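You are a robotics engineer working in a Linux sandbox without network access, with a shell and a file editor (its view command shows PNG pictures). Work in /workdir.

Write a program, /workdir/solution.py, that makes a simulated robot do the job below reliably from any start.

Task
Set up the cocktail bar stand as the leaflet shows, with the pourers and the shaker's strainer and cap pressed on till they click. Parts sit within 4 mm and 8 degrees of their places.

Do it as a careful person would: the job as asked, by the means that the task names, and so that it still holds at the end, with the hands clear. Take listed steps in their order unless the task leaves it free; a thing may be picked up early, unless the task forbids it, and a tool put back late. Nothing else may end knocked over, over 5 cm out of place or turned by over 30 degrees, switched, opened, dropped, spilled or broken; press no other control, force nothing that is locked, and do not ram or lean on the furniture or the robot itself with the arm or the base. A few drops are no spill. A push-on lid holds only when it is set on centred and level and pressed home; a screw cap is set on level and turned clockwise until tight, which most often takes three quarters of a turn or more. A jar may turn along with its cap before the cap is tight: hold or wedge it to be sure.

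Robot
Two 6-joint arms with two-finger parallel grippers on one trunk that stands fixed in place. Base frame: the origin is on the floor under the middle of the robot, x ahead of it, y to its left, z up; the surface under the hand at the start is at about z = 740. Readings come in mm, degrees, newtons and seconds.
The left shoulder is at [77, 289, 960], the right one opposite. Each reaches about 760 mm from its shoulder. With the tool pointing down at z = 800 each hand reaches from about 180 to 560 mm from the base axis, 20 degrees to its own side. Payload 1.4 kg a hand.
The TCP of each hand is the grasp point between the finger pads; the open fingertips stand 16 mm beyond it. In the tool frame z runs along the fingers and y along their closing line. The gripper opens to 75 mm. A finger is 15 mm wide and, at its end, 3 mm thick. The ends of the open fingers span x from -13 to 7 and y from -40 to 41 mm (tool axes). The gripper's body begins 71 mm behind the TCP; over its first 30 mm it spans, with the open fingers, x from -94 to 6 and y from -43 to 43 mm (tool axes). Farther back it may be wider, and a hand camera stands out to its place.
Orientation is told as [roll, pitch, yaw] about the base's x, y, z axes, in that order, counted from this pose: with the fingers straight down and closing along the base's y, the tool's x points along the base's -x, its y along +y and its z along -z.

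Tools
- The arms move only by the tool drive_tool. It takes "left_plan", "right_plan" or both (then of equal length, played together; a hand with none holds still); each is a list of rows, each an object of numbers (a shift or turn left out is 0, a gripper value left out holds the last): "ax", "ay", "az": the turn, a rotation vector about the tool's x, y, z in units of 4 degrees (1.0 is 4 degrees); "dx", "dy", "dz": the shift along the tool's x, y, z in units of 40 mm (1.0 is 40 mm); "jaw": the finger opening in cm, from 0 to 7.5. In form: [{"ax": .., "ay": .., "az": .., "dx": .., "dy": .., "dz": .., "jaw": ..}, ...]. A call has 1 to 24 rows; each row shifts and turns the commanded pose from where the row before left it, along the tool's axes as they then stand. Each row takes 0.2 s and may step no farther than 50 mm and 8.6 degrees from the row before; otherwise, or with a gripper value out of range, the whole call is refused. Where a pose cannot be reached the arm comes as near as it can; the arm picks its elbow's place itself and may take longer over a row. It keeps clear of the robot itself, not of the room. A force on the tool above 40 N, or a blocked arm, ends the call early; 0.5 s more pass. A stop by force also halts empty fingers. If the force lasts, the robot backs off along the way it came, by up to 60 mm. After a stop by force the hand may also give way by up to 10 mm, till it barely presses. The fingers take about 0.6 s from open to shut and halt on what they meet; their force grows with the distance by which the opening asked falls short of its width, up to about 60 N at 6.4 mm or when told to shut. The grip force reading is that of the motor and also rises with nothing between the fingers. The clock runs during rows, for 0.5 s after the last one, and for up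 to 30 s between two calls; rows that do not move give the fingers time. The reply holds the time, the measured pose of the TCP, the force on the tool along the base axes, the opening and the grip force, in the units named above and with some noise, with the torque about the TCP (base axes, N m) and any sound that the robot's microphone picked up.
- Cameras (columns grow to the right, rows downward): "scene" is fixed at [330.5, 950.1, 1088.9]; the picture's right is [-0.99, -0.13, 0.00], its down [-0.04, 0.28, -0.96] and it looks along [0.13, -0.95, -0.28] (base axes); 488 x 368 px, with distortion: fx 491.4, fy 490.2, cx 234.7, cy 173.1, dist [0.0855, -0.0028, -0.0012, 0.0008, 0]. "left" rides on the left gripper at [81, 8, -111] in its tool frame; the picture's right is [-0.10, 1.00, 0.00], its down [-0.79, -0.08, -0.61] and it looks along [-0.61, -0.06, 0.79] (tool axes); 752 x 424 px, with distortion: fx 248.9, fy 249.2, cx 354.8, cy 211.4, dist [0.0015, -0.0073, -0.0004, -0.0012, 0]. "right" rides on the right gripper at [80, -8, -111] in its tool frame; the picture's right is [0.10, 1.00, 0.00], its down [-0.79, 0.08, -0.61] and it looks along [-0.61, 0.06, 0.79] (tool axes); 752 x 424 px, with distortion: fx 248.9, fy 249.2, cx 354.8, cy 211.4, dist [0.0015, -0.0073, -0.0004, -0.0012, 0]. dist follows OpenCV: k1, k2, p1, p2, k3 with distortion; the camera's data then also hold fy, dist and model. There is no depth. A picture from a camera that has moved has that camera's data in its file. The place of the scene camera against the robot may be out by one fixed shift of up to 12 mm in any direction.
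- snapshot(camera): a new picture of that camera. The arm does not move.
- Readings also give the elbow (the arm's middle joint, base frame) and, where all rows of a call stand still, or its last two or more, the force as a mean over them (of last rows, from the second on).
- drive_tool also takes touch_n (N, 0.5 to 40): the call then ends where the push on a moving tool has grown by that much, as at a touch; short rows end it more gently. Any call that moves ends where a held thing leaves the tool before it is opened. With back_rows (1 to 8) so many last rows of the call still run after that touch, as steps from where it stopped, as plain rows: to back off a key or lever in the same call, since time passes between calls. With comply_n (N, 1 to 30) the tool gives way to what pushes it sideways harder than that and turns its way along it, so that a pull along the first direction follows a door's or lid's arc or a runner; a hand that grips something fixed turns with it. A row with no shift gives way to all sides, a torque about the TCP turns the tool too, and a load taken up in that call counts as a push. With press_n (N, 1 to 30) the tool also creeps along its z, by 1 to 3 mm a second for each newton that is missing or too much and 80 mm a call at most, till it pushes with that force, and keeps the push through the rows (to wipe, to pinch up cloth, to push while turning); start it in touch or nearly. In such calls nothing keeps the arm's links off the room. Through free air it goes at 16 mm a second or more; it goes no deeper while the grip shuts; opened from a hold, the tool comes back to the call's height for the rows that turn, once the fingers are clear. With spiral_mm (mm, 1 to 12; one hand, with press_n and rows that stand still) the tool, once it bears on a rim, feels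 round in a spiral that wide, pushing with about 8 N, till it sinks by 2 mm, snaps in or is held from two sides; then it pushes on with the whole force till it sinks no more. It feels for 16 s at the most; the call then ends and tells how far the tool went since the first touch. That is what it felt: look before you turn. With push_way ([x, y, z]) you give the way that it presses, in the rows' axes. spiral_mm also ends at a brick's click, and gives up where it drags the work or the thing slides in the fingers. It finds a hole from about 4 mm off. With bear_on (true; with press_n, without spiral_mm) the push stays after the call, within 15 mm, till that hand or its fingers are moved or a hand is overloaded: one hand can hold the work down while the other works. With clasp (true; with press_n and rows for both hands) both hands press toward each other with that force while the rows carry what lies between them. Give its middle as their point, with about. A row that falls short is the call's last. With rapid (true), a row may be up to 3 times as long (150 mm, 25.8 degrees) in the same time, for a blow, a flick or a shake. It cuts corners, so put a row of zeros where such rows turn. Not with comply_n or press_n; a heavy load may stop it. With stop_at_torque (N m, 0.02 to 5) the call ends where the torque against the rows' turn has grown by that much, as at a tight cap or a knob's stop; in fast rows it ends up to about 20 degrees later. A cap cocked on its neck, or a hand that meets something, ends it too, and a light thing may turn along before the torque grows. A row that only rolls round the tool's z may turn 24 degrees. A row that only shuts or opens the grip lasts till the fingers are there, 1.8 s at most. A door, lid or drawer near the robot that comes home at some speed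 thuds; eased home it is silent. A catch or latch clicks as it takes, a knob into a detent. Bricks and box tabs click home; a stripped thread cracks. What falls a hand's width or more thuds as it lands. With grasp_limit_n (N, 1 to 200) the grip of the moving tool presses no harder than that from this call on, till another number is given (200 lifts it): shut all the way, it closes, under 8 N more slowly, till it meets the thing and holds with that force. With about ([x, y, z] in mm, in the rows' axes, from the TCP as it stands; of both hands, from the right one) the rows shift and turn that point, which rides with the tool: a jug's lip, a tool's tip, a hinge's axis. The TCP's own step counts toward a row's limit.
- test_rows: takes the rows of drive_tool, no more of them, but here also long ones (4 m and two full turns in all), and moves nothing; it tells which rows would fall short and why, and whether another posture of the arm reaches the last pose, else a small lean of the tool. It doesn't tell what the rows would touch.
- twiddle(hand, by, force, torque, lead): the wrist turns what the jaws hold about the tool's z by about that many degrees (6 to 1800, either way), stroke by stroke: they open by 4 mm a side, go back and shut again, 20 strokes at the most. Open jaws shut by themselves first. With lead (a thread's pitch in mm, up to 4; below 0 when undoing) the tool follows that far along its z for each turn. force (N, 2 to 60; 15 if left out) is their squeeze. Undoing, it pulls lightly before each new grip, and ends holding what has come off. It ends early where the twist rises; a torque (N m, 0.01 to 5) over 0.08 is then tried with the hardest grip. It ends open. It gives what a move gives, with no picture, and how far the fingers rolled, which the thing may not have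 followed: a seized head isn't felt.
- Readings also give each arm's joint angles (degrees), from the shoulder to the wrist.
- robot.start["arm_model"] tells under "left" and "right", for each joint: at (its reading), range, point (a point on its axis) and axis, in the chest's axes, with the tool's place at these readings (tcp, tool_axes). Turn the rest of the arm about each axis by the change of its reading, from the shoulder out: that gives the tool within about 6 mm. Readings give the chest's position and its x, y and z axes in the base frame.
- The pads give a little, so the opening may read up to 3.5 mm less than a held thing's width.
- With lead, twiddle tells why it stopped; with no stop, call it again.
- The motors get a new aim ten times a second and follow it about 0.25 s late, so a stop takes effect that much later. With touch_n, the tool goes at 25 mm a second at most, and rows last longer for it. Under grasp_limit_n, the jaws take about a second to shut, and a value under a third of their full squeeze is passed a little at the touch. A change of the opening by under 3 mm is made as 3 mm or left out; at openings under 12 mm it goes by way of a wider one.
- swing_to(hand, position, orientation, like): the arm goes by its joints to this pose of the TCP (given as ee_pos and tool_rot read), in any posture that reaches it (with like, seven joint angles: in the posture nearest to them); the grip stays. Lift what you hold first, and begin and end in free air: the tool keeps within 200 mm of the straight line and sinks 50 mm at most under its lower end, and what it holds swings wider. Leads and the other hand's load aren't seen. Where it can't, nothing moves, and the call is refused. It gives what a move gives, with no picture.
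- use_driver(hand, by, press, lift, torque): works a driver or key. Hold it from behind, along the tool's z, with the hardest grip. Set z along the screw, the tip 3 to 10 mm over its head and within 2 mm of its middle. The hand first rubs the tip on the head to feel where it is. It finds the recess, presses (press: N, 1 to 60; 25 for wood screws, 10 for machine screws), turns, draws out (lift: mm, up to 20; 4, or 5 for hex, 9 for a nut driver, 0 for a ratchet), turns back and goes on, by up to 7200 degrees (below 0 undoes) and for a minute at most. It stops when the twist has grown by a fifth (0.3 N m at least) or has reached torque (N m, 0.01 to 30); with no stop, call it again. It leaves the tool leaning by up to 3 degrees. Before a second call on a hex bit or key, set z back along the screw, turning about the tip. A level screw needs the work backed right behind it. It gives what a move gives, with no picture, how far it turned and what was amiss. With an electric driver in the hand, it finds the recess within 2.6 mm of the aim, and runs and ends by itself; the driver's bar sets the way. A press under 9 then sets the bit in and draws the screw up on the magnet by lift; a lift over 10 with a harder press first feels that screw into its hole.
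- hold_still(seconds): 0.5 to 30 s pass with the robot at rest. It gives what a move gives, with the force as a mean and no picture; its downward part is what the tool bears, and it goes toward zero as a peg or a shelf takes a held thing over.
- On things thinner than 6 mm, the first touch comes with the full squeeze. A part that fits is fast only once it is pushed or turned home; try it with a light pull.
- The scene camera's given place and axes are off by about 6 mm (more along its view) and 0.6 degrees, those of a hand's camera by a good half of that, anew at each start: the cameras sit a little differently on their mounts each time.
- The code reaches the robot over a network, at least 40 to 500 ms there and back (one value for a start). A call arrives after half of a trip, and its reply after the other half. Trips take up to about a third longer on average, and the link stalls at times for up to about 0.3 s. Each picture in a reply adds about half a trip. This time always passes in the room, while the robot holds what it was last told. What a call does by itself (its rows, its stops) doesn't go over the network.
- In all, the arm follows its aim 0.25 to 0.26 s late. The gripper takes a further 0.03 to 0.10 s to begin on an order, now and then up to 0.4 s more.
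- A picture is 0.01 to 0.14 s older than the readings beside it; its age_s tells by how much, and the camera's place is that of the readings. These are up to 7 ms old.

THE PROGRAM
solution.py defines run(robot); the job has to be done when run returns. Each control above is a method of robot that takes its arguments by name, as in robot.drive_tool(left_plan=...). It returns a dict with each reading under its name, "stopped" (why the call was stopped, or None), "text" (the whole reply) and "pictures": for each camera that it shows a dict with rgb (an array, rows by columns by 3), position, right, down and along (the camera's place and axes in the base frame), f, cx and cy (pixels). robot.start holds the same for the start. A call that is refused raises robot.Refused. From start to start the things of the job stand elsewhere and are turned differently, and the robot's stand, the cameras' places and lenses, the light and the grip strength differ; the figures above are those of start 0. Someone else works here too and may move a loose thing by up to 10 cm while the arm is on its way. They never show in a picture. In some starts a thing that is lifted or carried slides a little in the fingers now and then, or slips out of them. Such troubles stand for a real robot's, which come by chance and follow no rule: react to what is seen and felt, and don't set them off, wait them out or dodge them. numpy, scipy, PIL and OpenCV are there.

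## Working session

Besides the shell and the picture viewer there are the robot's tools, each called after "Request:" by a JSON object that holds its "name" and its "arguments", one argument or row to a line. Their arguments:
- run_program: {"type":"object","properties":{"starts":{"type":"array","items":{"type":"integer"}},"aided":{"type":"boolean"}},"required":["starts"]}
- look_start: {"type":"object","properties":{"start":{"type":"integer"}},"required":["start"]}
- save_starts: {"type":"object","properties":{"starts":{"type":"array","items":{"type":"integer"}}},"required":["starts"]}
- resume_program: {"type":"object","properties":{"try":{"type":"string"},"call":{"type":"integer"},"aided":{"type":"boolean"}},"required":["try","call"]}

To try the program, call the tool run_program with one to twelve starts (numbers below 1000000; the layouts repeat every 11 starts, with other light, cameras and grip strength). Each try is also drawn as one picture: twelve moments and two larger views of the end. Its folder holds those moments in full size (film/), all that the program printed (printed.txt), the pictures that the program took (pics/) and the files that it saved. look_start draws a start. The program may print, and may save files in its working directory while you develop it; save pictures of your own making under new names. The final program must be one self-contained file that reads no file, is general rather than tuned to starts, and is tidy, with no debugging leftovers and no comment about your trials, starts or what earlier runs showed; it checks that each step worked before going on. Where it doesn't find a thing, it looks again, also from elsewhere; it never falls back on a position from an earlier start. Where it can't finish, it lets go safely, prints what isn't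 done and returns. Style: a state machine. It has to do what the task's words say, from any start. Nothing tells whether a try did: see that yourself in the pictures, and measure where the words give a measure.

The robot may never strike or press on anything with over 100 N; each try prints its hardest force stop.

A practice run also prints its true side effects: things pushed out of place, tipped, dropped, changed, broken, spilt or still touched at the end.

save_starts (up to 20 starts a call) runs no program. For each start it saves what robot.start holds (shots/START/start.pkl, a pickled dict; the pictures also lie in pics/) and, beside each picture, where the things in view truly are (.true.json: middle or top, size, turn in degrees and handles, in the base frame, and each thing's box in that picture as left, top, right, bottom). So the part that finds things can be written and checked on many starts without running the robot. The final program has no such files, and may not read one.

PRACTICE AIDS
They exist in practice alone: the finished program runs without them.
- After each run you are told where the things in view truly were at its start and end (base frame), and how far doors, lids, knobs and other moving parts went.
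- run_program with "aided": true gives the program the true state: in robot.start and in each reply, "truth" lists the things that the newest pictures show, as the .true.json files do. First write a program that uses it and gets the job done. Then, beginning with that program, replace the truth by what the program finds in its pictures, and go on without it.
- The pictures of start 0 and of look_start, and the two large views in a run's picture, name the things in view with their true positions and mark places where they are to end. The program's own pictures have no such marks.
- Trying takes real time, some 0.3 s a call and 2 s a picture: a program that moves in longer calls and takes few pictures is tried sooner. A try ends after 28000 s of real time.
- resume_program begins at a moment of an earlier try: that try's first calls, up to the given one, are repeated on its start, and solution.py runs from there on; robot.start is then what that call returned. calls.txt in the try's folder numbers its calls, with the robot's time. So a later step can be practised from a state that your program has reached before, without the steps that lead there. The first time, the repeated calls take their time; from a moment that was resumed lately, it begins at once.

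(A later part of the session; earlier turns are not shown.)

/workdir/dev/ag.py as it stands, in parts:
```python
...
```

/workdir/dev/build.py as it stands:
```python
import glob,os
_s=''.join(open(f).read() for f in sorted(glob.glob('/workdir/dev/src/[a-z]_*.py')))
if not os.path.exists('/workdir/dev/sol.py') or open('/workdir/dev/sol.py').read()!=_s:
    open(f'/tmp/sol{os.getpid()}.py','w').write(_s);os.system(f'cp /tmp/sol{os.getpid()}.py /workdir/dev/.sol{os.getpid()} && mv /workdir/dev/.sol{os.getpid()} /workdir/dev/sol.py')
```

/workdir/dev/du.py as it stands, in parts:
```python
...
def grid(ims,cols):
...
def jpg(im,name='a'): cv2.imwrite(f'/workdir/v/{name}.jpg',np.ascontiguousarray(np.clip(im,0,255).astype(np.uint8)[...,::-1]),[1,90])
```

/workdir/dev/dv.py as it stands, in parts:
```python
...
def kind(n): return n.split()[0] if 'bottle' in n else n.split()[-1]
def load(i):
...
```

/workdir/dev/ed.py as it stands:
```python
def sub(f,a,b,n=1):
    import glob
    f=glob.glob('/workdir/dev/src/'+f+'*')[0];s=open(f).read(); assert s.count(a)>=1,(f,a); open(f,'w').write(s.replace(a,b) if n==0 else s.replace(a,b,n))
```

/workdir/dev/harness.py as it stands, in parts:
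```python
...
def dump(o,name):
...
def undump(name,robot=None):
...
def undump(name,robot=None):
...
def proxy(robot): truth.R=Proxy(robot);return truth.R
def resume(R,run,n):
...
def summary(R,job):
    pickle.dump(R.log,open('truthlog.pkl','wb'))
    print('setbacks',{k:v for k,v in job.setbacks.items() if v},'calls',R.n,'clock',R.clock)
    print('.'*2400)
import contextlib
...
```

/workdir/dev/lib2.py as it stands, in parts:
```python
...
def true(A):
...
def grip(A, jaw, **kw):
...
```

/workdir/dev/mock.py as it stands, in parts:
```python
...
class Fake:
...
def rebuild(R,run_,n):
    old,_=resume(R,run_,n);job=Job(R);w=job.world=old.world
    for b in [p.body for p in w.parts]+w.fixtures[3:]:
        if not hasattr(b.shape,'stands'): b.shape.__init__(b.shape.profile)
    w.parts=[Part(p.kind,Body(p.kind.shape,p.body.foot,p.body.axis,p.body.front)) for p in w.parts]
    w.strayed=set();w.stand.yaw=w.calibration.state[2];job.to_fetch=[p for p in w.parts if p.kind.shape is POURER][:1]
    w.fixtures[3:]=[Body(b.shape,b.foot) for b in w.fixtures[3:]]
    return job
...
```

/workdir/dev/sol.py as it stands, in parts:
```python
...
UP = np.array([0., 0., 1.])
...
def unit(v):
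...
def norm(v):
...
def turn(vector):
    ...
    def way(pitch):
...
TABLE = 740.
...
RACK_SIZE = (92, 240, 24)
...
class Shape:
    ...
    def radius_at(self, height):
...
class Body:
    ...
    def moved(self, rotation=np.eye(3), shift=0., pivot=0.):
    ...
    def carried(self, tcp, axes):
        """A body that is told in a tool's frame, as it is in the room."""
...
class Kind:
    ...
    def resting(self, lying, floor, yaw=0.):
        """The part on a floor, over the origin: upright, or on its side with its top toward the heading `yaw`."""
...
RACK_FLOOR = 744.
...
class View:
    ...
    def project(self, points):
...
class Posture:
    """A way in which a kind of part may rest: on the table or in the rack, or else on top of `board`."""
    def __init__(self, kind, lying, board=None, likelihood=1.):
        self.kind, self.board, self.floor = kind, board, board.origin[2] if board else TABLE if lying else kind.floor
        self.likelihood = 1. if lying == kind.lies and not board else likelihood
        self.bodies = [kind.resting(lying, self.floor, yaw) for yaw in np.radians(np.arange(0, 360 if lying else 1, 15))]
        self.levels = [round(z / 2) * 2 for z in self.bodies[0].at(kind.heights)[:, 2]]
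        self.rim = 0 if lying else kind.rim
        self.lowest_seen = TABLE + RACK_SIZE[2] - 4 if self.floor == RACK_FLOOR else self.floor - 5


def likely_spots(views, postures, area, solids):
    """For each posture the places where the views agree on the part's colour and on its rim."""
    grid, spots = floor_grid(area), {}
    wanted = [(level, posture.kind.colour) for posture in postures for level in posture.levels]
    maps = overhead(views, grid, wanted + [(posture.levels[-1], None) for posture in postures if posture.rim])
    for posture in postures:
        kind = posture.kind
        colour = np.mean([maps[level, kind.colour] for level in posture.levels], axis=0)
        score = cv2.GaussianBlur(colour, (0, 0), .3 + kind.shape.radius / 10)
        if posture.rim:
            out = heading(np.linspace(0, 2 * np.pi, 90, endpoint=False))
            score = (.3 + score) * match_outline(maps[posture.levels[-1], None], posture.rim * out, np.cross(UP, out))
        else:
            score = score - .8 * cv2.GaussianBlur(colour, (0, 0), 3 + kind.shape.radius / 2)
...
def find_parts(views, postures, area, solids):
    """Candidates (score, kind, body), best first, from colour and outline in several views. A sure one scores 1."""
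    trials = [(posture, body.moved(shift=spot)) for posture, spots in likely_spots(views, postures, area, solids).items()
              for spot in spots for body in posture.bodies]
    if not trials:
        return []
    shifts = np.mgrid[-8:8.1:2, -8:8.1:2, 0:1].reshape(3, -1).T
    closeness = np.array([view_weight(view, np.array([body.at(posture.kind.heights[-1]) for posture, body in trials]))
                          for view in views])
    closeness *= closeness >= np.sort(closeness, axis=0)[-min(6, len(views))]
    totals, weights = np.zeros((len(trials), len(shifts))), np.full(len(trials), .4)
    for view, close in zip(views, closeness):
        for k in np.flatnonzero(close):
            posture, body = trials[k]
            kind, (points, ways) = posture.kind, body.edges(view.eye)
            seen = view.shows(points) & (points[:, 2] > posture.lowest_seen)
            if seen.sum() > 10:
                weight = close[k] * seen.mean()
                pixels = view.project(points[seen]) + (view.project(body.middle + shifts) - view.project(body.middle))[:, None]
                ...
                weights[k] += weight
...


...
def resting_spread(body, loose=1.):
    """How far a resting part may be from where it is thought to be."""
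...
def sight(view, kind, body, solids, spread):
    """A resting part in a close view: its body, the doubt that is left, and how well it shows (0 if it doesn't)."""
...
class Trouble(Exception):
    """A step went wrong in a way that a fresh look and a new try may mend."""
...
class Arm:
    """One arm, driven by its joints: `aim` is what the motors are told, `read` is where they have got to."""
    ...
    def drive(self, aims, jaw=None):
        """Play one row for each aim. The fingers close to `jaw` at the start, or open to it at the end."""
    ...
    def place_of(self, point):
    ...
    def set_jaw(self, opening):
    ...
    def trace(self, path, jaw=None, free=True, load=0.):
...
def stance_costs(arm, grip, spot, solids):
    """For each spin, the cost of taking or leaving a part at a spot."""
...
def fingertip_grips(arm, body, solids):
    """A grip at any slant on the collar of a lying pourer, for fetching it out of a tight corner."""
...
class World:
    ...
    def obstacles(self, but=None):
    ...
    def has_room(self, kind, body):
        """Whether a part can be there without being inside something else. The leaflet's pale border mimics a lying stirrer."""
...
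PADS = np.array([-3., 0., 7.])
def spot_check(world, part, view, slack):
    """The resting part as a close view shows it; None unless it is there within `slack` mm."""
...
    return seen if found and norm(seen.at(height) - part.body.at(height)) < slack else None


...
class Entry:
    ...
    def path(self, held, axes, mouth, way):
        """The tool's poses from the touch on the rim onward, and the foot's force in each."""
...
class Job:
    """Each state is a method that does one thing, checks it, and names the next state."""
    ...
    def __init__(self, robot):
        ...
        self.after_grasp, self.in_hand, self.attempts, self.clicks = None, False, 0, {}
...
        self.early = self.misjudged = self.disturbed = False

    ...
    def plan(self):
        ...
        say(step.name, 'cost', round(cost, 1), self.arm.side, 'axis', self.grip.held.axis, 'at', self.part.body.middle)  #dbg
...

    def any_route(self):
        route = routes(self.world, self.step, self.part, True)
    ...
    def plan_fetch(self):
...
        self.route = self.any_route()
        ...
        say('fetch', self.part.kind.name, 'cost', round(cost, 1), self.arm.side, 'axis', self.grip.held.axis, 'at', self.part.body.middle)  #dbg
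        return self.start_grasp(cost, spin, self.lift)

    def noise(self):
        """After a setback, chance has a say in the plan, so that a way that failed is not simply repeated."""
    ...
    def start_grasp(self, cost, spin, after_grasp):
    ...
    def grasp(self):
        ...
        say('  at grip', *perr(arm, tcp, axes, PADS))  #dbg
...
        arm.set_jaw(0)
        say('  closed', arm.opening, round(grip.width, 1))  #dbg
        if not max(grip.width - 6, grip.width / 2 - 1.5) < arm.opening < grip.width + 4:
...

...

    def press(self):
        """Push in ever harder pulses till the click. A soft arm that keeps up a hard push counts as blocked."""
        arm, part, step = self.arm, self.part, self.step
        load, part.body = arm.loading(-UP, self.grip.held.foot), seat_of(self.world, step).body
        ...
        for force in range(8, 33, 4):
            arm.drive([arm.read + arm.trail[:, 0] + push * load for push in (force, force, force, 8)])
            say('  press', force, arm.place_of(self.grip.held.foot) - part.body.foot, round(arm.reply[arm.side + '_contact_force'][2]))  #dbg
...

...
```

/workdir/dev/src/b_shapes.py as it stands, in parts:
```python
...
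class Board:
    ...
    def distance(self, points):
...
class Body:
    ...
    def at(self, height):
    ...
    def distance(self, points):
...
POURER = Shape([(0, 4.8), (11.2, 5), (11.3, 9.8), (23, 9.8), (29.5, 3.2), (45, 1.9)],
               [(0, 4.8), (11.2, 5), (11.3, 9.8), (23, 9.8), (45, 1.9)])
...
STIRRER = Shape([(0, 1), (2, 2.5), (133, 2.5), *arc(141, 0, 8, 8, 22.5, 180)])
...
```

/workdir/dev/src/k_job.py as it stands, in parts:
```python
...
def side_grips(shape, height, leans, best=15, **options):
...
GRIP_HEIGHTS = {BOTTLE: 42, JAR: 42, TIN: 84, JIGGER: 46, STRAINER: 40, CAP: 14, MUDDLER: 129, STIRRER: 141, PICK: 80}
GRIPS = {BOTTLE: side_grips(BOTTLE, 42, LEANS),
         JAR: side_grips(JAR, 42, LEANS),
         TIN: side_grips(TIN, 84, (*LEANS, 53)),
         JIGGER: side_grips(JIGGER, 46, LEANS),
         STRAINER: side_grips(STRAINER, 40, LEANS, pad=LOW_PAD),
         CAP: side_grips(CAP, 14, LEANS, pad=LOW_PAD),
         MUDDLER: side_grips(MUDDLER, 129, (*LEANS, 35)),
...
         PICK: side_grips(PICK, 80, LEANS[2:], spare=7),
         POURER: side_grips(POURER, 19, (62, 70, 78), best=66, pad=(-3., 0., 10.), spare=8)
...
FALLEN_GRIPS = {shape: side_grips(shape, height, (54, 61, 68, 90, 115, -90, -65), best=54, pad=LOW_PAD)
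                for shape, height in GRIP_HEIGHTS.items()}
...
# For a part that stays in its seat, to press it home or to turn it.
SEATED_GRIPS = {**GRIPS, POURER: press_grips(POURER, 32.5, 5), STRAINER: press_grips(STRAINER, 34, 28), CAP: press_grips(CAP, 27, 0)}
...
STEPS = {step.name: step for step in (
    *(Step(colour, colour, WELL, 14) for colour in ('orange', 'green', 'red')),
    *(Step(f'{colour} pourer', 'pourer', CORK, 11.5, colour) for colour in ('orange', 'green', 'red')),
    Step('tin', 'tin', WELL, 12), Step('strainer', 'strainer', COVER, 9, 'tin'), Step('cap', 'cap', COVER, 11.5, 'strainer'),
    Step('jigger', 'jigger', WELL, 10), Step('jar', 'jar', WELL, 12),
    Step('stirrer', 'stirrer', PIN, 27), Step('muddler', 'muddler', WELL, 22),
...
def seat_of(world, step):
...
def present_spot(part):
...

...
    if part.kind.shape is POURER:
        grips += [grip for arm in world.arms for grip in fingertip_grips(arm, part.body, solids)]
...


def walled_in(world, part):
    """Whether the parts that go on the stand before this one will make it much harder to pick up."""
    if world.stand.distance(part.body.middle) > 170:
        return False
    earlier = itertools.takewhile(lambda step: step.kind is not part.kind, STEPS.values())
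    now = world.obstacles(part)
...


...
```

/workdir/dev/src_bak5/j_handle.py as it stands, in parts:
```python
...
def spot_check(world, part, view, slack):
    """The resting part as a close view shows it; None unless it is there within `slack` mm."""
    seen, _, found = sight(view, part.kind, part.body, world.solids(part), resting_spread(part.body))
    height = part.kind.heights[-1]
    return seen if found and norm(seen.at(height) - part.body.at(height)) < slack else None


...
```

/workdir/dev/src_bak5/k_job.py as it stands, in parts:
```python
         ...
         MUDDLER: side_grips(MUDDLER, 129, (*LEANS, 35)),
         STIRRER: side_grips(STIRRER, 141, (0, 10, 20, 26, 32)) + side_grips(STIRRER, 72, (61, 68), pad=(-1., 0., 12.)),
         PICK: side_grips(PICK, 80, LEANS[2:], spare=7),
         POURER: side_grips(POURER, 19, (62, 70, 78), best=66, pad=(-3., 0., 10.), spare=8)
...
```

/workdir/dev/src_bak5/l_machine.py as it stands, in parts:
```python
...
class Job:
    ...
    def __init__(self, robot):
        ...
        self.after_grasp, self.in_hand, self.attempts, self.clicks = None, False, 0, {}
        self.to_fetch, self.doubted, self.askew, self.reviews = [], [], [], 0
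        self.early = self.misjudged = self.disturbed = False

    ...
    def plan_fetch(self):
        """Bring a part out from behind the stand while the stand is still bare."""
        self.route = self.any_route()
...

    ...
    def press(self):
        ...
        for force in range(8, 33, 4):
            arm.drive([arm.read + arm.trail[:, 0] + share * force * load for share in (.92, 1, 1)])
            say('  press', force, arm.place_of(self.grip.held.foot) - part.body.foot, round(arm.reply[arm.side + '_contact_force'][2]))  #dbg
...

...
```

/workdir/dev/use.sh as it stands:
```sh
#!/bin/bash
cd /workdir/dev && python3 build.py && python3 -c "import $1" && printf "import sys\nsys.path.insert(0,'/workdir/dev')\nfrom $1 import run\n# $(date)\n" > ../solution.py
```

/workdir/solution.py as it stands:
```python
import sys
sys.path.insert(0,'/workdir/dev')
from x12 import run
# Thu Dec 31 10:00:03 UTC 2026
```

```bash
cd /workdir/dev; rm -rf src_bak5; cp -r src src_bak5; cat > p.py <<'E'
from ed import sub
sub('k',"""         STIRRER: side_grips(STIRRER, 141, (0, 10, 20, 26, 32)) + side_grips(STIRRER, 72, (61, 68), pad=(-1., 0., 12.)),
""","""         STIRRER: side_grips(STIRRER, 141, (0, 10, 20, 26, 32)) + side_grips(STIRRER, 72, (62, 68), pad=(-1., 0., 4.)),
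""")
sub('k',"""                for shape, height in GRIP_HEIGHTS.items()}
""","""                for shape, height in GRIP_HEIGHTS.items()}
FALLEN_GRIPS[STIRRER] += side_grips(STIRRER, 72, (61, 68), best=64, pad=(-1., 0., 11.5))
""")
s=open('src/k_job.py').read();s=s[:s.index('def walled_in')]+'''def pick_cost(world, part, solids):
    """The cost of the easiest way to take a part from among these solids."""
    grips = GRIPS[part.kind.shape] + FALLEN_GRIPS.get(part.kind.shape, []) * part.body.lies
    if part.kind.shape is POURER:
        grips += [grip for arm in world.arms for grip in fingertip_grips(arm, part.body, solids)]
    return min(stance_costs(arm, grip, present_spot(part), solids).min() for arm in world.arms for grip in grips)


def walled_in(world, part):
    """Whether the parts that go on the stand before this one will make it much harder to pick up."""
    if world.stand.distance(part.body.middle) > 170:
        return False
    earlier = itertools.takewhile(lambda step: step.kind is not part.kind, STEPS.values())
    now = world.obstacles(part)
    later = now + [seat_of(world, step).body for step in earlier]
    return pick_cost(world, part, later) > pick_cost(world, part, now) + 4


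def in_the_way(world, part):
    """The loose parts that make this one much harder to pick up, and that can be stood elsewhere."""
    solids = world.obstacles(part)
    cost = pick_cost(world, part, solids)
    return [other for other in world.parts
            if other is not part and not other.seat and other.kind.shape.stands and other.body.distance(part.body.middle) < 130
            and pick_cost(world, part, [solid for solid in solids if solid is not other.body]) < cost - 15]
'''
open('src/k_job.py','w').write(s)
sub('l',"""        return self.start_grasp(cost, spin, self.lift)

    def any_route""","""        if cost > 45:
            self.to_fetch = [part for part in in_the_way(world, self.part) if part.kind not in self.cleared][:1]
            self.cleared += [part.kind for part in self.to_fetch]
        return self.choose if self.to_fetch else self.start_grasp(cost, spin, self.lift)

    def any_route""")
sub('l',"self.to_fetch, self.doubted, self.askew, self.reviews = [], [], [], 0","self.to_fetch, self.cleared, self.doubted, self.askew, self.reviews = [], [], [], [], 0")
sub('l','''"""Bring a part out from behind the stand while the stand is still bare."""''','''"""Put a part down in the open before its turn: one that would be walled in later, or one that is in the way."""''')
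sub('l',"""        arm.set_jaw(0)
        say('  closed'""","""        if (arm.place_of(PADS) - tcp - axes @ PADS)[2] > 5:
            raise Trouble('the hand did not get down to the part')
        arm.set_jaw(0)
        say('  closed'""")
sub('l',"""    def press(self):
""","""    def press(self):
        \"\"\"Push in ever harder pulses till the click. A soft arm that keeps up a hard push counts as blocked.\"\"\"
""")
sub('l',"share * force * load for share in (.92, 1, 1)])","push * load for push in (force, force, force, 8)])")
sub('j',"""    seen, _, found = sight(view, part.kind, part.body, world.solids(part), resting_spread(part.body))
    height = part.kind.heights[-1]
""","""    height, spread = part.kind.heights[-1], resting_spread(part.body)
    ray = unit(part.body.at(height) - view.eye)
    # A level view cannot tell how far off the part is.
    spread[3:5, 3:5] -= spread[3, 3] * np.outer(ray[:2], ray[:2]) * np.clip(.95 - 4 * ray[2] ** 2, 0, 1)
    seen, _, found = sight(view, part.kind, part.body, world.solids(part), spread)
""")
E
python3 p.py; python3 build.py; python3 ag.py 040 | cut -c1-200 | head -20; grep -n "self.lies\|self.stands" src/b_shapes.py; grep -h "walled" ../runs/0{38,40}_*/printed.txt | awk '$NF-$(NF-1)>1.5' | cut -c1-80
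```

```text
start1 red pourer* [-2.  -3.4 -1.4] closed 38.5 39.6 False
start1 muddler [-5.3  1.5 -3.4] closed 21.3 22.0 False
start16 green [-3.9  1.5 -2.3] closed 38.4 39.6 False
start16 red [-3.2 -2.3 -2.2] closed 39.4 39.6 False
start16 orange pourer [-4.5 -0.5 -1.1] closed 18.7 19.6 False
start16 orange pourer* [-0.5 -0.6 -4.1] closed 5.3 5 False
start18 red pourer [ 7.  -1.4  6.9] closed 18.0 26.5 True
start18 tin [ 0.4  1.7 -7.2] closed 54.2 54.8 False
start18 strainer [-3.7  0.2 -1.9] closed 28.5 28.0 False
start18 cap* [4.3 2.  3.6] closed 0.0 0 False
start18 pick 4 [3.9 1.  2.4] closed 13.0 14.0 False
start21 orange pourer [4.1 2.1 0.3] closed 18.6 19.6 False
start21 green pourer [ 9.8 13.  54.7] closed 0.0 21.8 True
start21 green pourer [10.5 -0.  53.7] closed 0.0 20.8 True
start21 green pourer [7.9 2.7 4. ] closed 18.2 20.2 False
start21 green pourer [-3.4 -1.4 -0.9] closed 18.6 19.6 False
start21 red pourer [-3.8 -0.2 23. ] closed 0.0 20.9 True
start8 red pourer [5.1 1.  3.3] closed 19.2 21.5 False
start8 tin [-1.   0.3 -4.5] closed 54.1 54.8 False
start9 green pourer* [-1.2  0.2 -6.5] ! call 320 drive_tool {'heard': 'snap'} False
144:        self.stands = bool(self.profile[0, 1] > 10)
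164:        self.lies = bool(self.axis[2] < .7)
264:        self.count, self.floor, self.lies, self.rim = count, floor, lies, rim
  walled pourer [611.  -45.7 749.3] 10.3 24.1
  walled pourer [604.5 119.9 749. ] 6.8 11.8
```

```bash
cd /workdir/dev; sed -n '138,242p;253,292p' src/b_shapes.py
```

```text
class Shape:
    """A turned part: its profile as (height, radius) from the foot up, and the circles that show on it."""

    def __init__(self, profile, rings=()):
        self.profile, self.rings = np.array(profile, float), rings
        self.length, self.radius = self.profile.max(0)
        self.stands = bool(self.profile[0, 1] > 10)
        steps = np.diff(self.profile, axis=0)
        counts = np.ceil(norm(steps) / 2).astype(int)
        self.samples = np.vstack([start + step * (np.arange(n)[:, None] + .5) / n
                                  for start, step, n in zip(self.profile, steps, counts)])
        self.slopes = np.repeat(unit(steps), counts, axis=0)

    def radius_at(self, height):
        return np.interp(height, *self.profile.T)


class Body:
    """A shape with its foot at `foot`, standing along `axis` and facing `front`."""

    def __init__(self, shape, foot, axis=UP, front=(-1., .01, .01)):
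        self.shape, self.foot, self.axis = shape, np.array(foot, float), np.array(axis, float)
        side = unit(np.cross(self.axis, front))
        self.front = np.cross(side, self.axis)
        self.axes = np.column_stack([self.front, side, self.axis])
        self.middle, self.reach = self.at(shape.length / 2), np.hypot(shape.length / 2, shape.radius)
        self.lies = bool(self.axis[2] < .7)

    def at(self, height):
        return self.foot + np.asarray(height, float)[..., None] * self.axis

    def moved(self, rotation=np.eye(3), shift=0., pivot=0.):
        return Body(self.shape, rotation @ (self.foot - pivot) + pivot + shift, rotation @ self.axis, rotation @ self.front)

    def twisted(self, twist, pivot):
        return self.moved(turn(twist[:3]), twist[3:], pivot)

    def seen_from(self, tcp, axes):
        """The same body, told in a tool's frame."""
        return self.moved(axes.T, -tcp, tcp)

    def carried(self, tcp, axes):
        """A body that is told in a tool's frame, as it is in the room."""
        return self.moved(axes, tcp)

    def balls(self):
        """Small balls (x, y, z, radius) that line the surface."""
        balls = []
        for height in np.linspace(2, self.shape.length - 2, int(self.shape.length / 14) + 2):
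            radius = max(self.shape.radius_at(height + np.array([-4, 0, 4])).max() - 2, 0)
            out = heading(np.linspace(0, 2 * np.pi, int(radius / 2.5) + (4 if radius > 1 else 1), endpoint=False))
            balls.append(np.c_[self.at(height) + radius * out @ self.axes.T, 2 + 0 * out[:, 0]])
        return np.vstack(balls)

    def distance(self, points):
        height = (points - self.foot) @ self.axis
        out = norm(points - self.at(height))
        inner = height.clip(0, self.shape.length)
        sideways, endways = out - self.shape.radius_at(inner), np.abs(height - self.shape.length / 2) - self.shape.length / 2
        return np.hypot(sideways.clip(0), endways.clip(0)) + np.maximum(sideways, endways).clip(None, 0)

    def edges(self, eye):
        """Points on the outline seen from `eye` and on the rings, with the edges' directions."""
        level = (eye - self.foot) @ self.axis
        toward = eye - self.at(level)
        away, toward = norm(toward), unit(toward)
        side = np.cross(self.axis, toward)
        (height, radius), (rise, flare) = self.shape.samples.T, self.shape.slopes.T
        cos = (radius - flare / np.maximum(rise, 1e-6) * (height - level)) / max(away, 1e-6)
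        rim = np.abs(cos) < 1
        points, ways = [], []
        for sign in (1, -1):
            out = cos[rim, None] * toward + sign * np.sqrt(1 - cos[rim, None] ** 2) * side
            points.append(self.at(height[rim]) + radius[rim, None] * out)
            ways.append(unit(np.cross(rise[rim, None] * out - flare[rim, None] * self.axis, points[-1] - eye)))
        for height, radius in self.shape.rings:
            angle = np.linspace(0, 2 * np.pi, int(8 + 2.5 * radius), endpoint=False)[:, None]
            out = np.cos(angle) * toward + np.sin(angle) * side
            points.append(self.at(height) + radius * out)
            ways.append(np.cross(self.axis, out))
        points, ways = np.vstack(points), np.vstack(ways)
        seen = ~hidden_by([self], eye, points, -.25)
        return points[seen], ways[seen]


def hidden_by(solids, eye, points, margin=.7):
    """Which of the points lie behind one of the solids."""
    hidden = np.zeros(len(points), bool)
    way = unit(eye - points)
    for solid in solids:
        middle, reach, limit = solid.middle, solid.reach + 1, -1. if isinstance(solid, Board) else margin
        nearest = dot(middle - points, way)
        near = ~hidden & (nearest > -reach) & (norm(points + nearest[:, None] * way - middle) < reach)
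        if near.any():
            first = np.maximum(nearest[near] - reach, 0)[:, None]
            steps = first + (nearest[near, None] + reach - first) * np.linspace(.1, 1, 40) ** 1.5
            hidden[near] = solid.distance(points[near, None] + steps[..., None] * way[near, None]).min(1) < limit
    return hidden


BOTTLE = Shape([(0, 19.8), *arc(54, 0, 23, 19.8, 90, 150), (76, 8.9), (79, 8.7), (87.4, 8.7), (88.4, 9.7), (94, 9.7), (95, 9)],
               [(0, 19.8), (95, 6), (94.3, 9.7)])
LABEL_HEIGHTS, GLASS_HEIGHTS, LABEL_REACH = np.arange(26, 53, 2), (17, 19, 58, 60, 62), np.radians(72)
JAR = Shape([(0, 23.8), (54.3, 23.8), (56.6, 23.2), (66.5, 23.2), (67.5, 22.4)], [(0, 23.8), (56.6, 23.2), (67, 22.4)])
JIGGER = Shape([(0, 15.6), (20, 16.3), (49.7, 21)], [(0, 15.6), (49.7, 21)])
# Colours as the two contrasts with the table's colour (see View.contrast), and their spreads.
COLOURS = {'red': (1.2, .27, .4, .25), 'orange': (.75, .65, .22, .22), 'green': (-.85, 0, .35, .3),
           'brass': (.2, .62, .15, .18), 'olive': (-.35, .42, .2, .2), 'walnut': (.45, .36, .14, .14),
           'steel': (-.18, -.26, .09, .14), 'paper': (-.2, -.35, .1, .15), 'pine': (-.04, .16, .06, .08)}


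class Kind:
    """A kind of part: its shape, the heights on it that show its colour, and the score of a sure find."""

    def __init__(self, name, shape, colour, heights, sure, count=1, floor=TABLE, lies=False, rim=0):
        self.name, self.shape, self.colour, self.heights, self.sure = name, shape, colour, heights, sure
        self.count, self.floor, self.lies, self.rim = count, floor, lies, rim

    def resting(self, lying, floor, yaw=0.):
        """The part on a floor, over the origin: upright, or on its side with its top toward the heading `yaw`."""
        if not lying:
            return Body(self.shape, floor * UP)
        height, radius = self.shape.profile.T
        slopes = np.linspace(-.4, .4, 81)
        lifts = (radius + slopes[:, None] * (.45 * self.shape.length - height)).max(1)
        slope = slopes[lifts.argmin()]
        axis = unit(heading(np.float64(yaw)) + slope * UP)
        foot = (floor + lifts.min()) * UP - .45 * self.shape.length * axis
        return Body(self.shape, foot - (foot + np.mean(self.heights) * axis) * [1, 1, 0], axis)


RACK_FLOOR = 744.
KINDS = {kind.name: kind for kind in (
    *(Kind(colour, BOTTLE, colour, (20, 62, 82), .25) for colour in ('orange', 'green', 'red')),
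    Kind('jar', JAR, 'brass', (58, 68), .3),
    Kind('tin', TIN, 'steel', (100,), .25, rim=27),
    Kind('strainer', STRAINER, 'steel', (30, 45), .22, rim=14),
    Kind('jigger', JIGGER, 'steel', (50,), .28, rim=20.5),
    Kind('cap', CAP, 'steel', (24,), .25, rim=14.5),
    Kind('muddler', MUDDLER, 'walnut', (45, 90, 132), .25, floor=RACK_FLOOR),
    Kind('stirrer', STIRRER, 'steel', (141,), .2, floor=RACK_FLOOR),
    Kind('pick', PICK, 'olive', (79,), .14, count=4, floor=RACK_FLOOR),
    Kind('pourer', POURER, 'brass', (18,), .14, count=3, lies=True))}
```

```bash
cd /workdir/dev; ls ../runs/040_start18/views | grep search_stirrer | head -30 | tr '\n' ' '; cat > t.py <<'E'
from dv import *
import harness,mock,glob
from harness import *
from du import grid,jpg
V=[undump(f) for f in sorted(glob.glob('/workdir/runs/040_start18/views/*search_stirrer.pkl'))[:12]]
T=[t for t in V[0].truth if 'stirrer' in t['name']];print(T)
ims=[]
for v in V:
    c=v.project(np.array([[565.,-4,777]]))[0];im=np.ascontiguousarray(v.rgb);im=(im*255/im.max()).astype(np.uint8) if im.dtype!=np.uint8 else im
    M=np.float32([[2,0,160-2*c[0]],[0,2,120-2*c[1]]]);im=cv2.warpAffine(im,M,(320,240));ims.append(np.ascontiguousarray(im[::-1,::-1]))
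jpg(grid(ims,4))
E
./py t.py
```

```text
197_search_stirrer.pkl 198_search_stirrer.pkl 199_search_stirrer.pkl 200_search_stirrer.pkl 201_search_stirrer.pkl 256_search_stirrer.pkl 257_search_stirrer.pkl 258_search_stirrer.pkl 259_search_stirrer.pkl 260_search_stirrer.pkl 261_search_stirrer.pkl 262_search_stirrer.pkl 326_search_stirrer.pkl 327_search_stirrer.pkl 328_search_stirrer.pkl 329_search_stirrer.pkl 330_search_stirrer.pkl 331_search_stirrer.pkl 332_search_stirrer.pkl 333_search_stirrer.pkl 334_search_stirrer.pkl 335_search_stirrer.pkl 336_search_stirrer.pkl 337_search_stirrer.pkl 338_search_stirrer.pkl 339_search_stirrer.pkl 376_search_stirrer.pkl 377_search_stirrer.pkl 378_search_stirrer.pkl 379_search_stirrer.pkl [{'name': 'steel stirrer', 'centre': [572.0, -5.0, 777.0], 'size': [17.0, 17.0, 149.0], 'yaw': -93.0, 'tilt': 115, 'foot_top_z': [736.0, 818.0]}]
```

View /workdir/v/a.jpg

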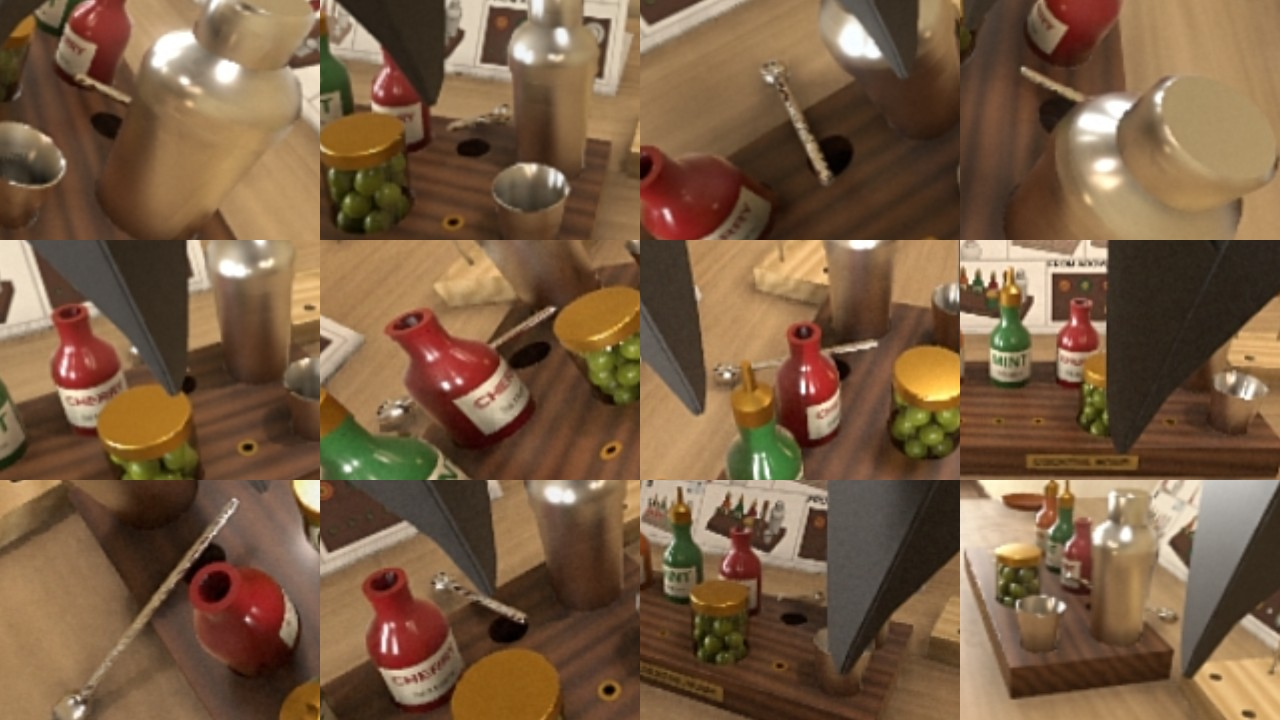

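```bash
cd /workdir/dev; cat > p.py <<'E'
from ed import sub
sub('e',"""        self.bodies = [kind.resting(lying, self.floor, yaw) for yaw in np.radians(np.arange(0, 360 if lying else 1, 15))]
""","""        self.slim = lying and kind.floor == RACK_FLOOR
        yaws = np.arange(0, 360 if lying else 1, 6 if self.slim else 15)
        self.bodies = [kind.resting(lying, self.floor, yaw) for yaw in np.radians(yaws)]
""")
sub('e',"""        self.lowest_seen = TABLE + RACK_SIZE[2] - 4 if self.floor == RACK_FLOOR else self.floor - 5
""","""        self.lowest_seen = TABLE + RACK_SIZE[2] - 4 if self.floor == RACK_FLOOR else self.floor - 5

    def bodies_at(self, spot, boards):
        \"\"\"The ways to rest at a spot. A slim part is swung about its head, so that it may be propped on a board's edge.\"\"\"
        for body in self.bodies:
            body = body.moved(shift=spot)
            if self.slim:
                top = self.kind.heights[-1]
                head, heights = body.at(top), np.linspace(1, top - 12, 24)
                swings = turn(np.radians(np.arange(-16, 50, 2))[:, None] * unit(np.cross(UP, body.axis)))
                points = head + (heights - top)[:, None] * (swings @ body.axis)[:, None]
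                gaps = np.min([points[..., 2] - TABLE] + [board.distance(points) for board in boards], axis=0)
                clear = (gaps > body.shape.radius_at(heights) - 1.5).all(1)
                body = body.moved(swings[clear.argmax()], 0, head) if clear.any() else body
            yield body
""")
sub('e',"""    trials = [(posture, body.moved(shift=spot)) for posture, spots in likely_spots(views, postures, area, solids).items()
              for spot in spots for body in posture.bodies]
""","""    trials = [(posture, body) for posture, spots in likely_spots(views, postures, area, solids).items()
              for spot in spots for body in posture.bodies_at(spot, [solid for solid in solids if isinstance(solid, Board)])]
""")
E
python3 p.py; python3 build.py; cat > t.py <<'E'
from dv import *
import harness,mock,glob,time
from harness import *
sol.say=lambda *a:0;sol.keep=lambda *a,**k:0
F=mock.Fake(7);R=proxy(F);job,state=resume(R,'040_start18',743);w=job.world;kind,near=w.lost[-1];print(kind.name,near)
V=[undump(f) for f in sorted(glob.glob('/workdir/runs/040_start18/views/*search_stirrer.pkl'))[:12]]
postures=[Posture(kind, lying, board,.9) for board in (None, w.stand, w.rack) for lying in (False, True) if lying or kind.shape.stands or not (board or kind.lies)]
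for n in (5,12):
    t=time.time();area=V[n-1].area
    print(area,{(p.floor,p.slim):s[:,:2].astype(int).tolist() for p,s in likely_spots(V[:n],postures,area,w.solids()).items()})
    C=find_parts(V[:n],postures,area,w.solids());print(time.time()-t)
    for s,k,b in [c for c in C if w.has_room(kind,c[2])][:5]: print(round(s,2),b.middle,b.axis,b.at(141))
    for s,k,b in sorted(C,key=lambda c:norm(c[2].middle-[568,-5,776]))[:2]: print('near',round(s,2),b.middle,b.axis,w.has_room(kind,b))
E
./py t.py
```

```text
stirrer [459.5 -27.3 819.5]
[(np.float64(329.5137229819677), np.float64(589.5137229819677)), (np.float64(-157.32107656936336), np.float64(102.67892343063664))] {(744.0, False): [[587, -64], [587, 22], [587, -103], [503, -73], [470, 79], [587, 43], [434, -58]], (740.0, True): [[581, 61], [536, -127], [515, -133], [587, 25], [350, -121], [581, -28], [329, -25]], (np.float64(770.0), True): [[557, -1], [476, -61], [572, -52], [554, -40], [554, 61], [437, 100], [452, 94]], (np.float64(764.0), True): [[587, -133], [581, -157]]}
7.553027629852295
0.61 [430.6  30.6 775.4] [0.1 1.  0. ] [437.5  96.7 778.1]
0.57 [ 565.7 -220.2  767.1] [0.2 1.  0.1] [ 579.5 -155.3  772.1]
0.56 [ 567.7 -198.3  769.4] [0.2 1.  0. ] [ 581.5 -133.3  772.1]
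0.55 [ 566.6 -219.4  769.4] [0.1 1.  0. ] [ 573.5 -153.3  772.1]
0.54 [571.3  65.5 773.1] [-0.2 -1.   0.1] [557.5   0.7 778.1]
near 0.21 [564.3  -5.3 775.4] [-0.2  1.   0. ] False
near 0.25 [567.   -2.6 770.5] [ 0.1  0.9 -0.3] False
[(np.float64(189.5137229819677), np.float64(729.5137229819677)), (np.float64(-297.32107656936336), np.float64(242.67892343063664))] {(744.0, False): [[195, -225], [195, -267], [585, 197], [585, 155], [546, 143], [654, 0], [192, -147]], (740.0, True): [[630, 0], [711, 170], [708, 65], [714, 227], [708, 26], [714, 197], [711, 125]], (np.float64(770.0), True): [[486, -81], [561, -3], [474, -60], [543, 197], [573, -51], [492, 26], [552, -39]], (np.float64(764.0), True): [[567, -228], [627, -159], [570, -165], [642, -255], [609, -207], [663, -144], [618, -279]]}
14.49910855293274
1.0 [571.1  -4.8 772.7] [ 0.9  0.1 -0.4] [632.5   1.7 748.1]
0.8 [568.7  -2.3 772.7] [ 0.9  0.  -0.4] [630.5  -2.3 748.1]
0.65 [ 618.6 -217.4  769.4] [0.1 1.  0. ] [ 625.5 -151.3  772.1]
0.63 [ 611.7 -216.3  769.4] [0.2 1.  0. ] [ 625.5 -151.3  772.1]
0.61 [ 561.5 -286.8  769.4] [0. 1. 0.] [ 561.5 -220.3  772.1]
near 0.8 [568.7  -2.3 772.7] [ 0.9  0.  -0.4] True
near 1.0 [571.1  -4.8 772.7] [ 0.9  0.1 -0.4] True
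```

```bash
cd /workdir/dev; cat > x13.py <<'E'
"""full job with forced drops"""
from harness import *
import harness,x7,random
ORANGE={0:(461,346),1:(596,350),5:(570,417),7:(357,-38),8:(317,124),9:(453,463),10:(367,387)}
DROPS={7:['jar','pick 1','tin'],10:['orange','cap','pick 2'],9:['green pourer','strainer','jigger'],5:['red','muddler','pick 3'],2:['stirrer','orange pourer','tin'],3:['cap','muddler','jar','pick 4']}
def layout(robot):
    import json,glob
    T={t['name']:np.array(t['centre']) for t in robot.start['truth'] if 'bottle' in t['name'] or 'jar' in t['name']}
    def d(i):
        U={t['name']:np.array(t['centre']) for t in pickle.load(open('/workdir/dev/lay.pkl','rb'))[i]};return np.mean([norm(T[k]-U[k]) for k in T if k in U])
    return min(range(11),key=d)
def run(robot):
    i=layout(robot);todo=list(DROPS.get(i,[]));print('layout',i,todo)
    go=Job.go_over;trace=Arm.trace;armed=[]
    def go_over(job,cost,spot,spin):
        if job.step.name in todo and np.isfinite(cost): todo.remove(job.step.name);armed.append(job)
        return go(job,cost,spot,spin)
    def tr(arm,path,*a,**k):
        if not armed: return trace(arm,path,*a,**k)
        job=armed.pop();n=max(1,int(len(path)*random.uniform(.1,1)));trace(arm,path[:n],*a,**k)
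        print('DROP',job.step.name,job.grip.held.carried(*arm.pose).foot);arm.set_jaw(min(75,job.grip.width+14));arm.drive([arm.aim]*2);arm.set_jaw(0)
        raise Trouble('forced drop')
    Job.go_over=go_over;Arm.trace=tr
    x7.run(robot,cap=2800)
E
./py -c "
import json,glob,pickle
L=[]
for i in range(11):
    f=glob.glob(f'/workdir/shots/{i}/**/*scene*.true.json',recursive=True)[0];t=json.load(open(f));t=t if isinstance(t,list) else t.get('things') or list(t.values())[0];L.append(t)
print(L[7][0]);pickle.dump(L,open('lay.pkl','wb'))"; sed -i "s/print('.'\*2400)/print('.'*200)/" harness.py; sed -i 's/job=Job(R);w=job.world=old.world/job=Job(R);w=job.world=old.world/' mock.py; ./use.sh x13; (timeout 500 ./py mock.py 036_start3 65 3 0.01) 2>&1 | tail -4 | cut -c1-200
```

```text
{'name': 'orange bitters bottle', 'centre': [357.0, -38.0, 787.0], 'size': [40.0, 40.0, 95.0], 'yaw': 77.0, 'tilt': 0, 'foot_top_z': [740.0, 835.0], 'box': [155, 149, 179, 200]}
pick 2 933 make_sure choose
jar 940 make_sure choose
orange 946 make_sure choose
The stand is set up.
```

```bash
cd /workdir/dev; sed -i "s/print('.'\*200)/print('.'*2400)/" harness.py; ./use.sh x13
```

```text
(no output)
```

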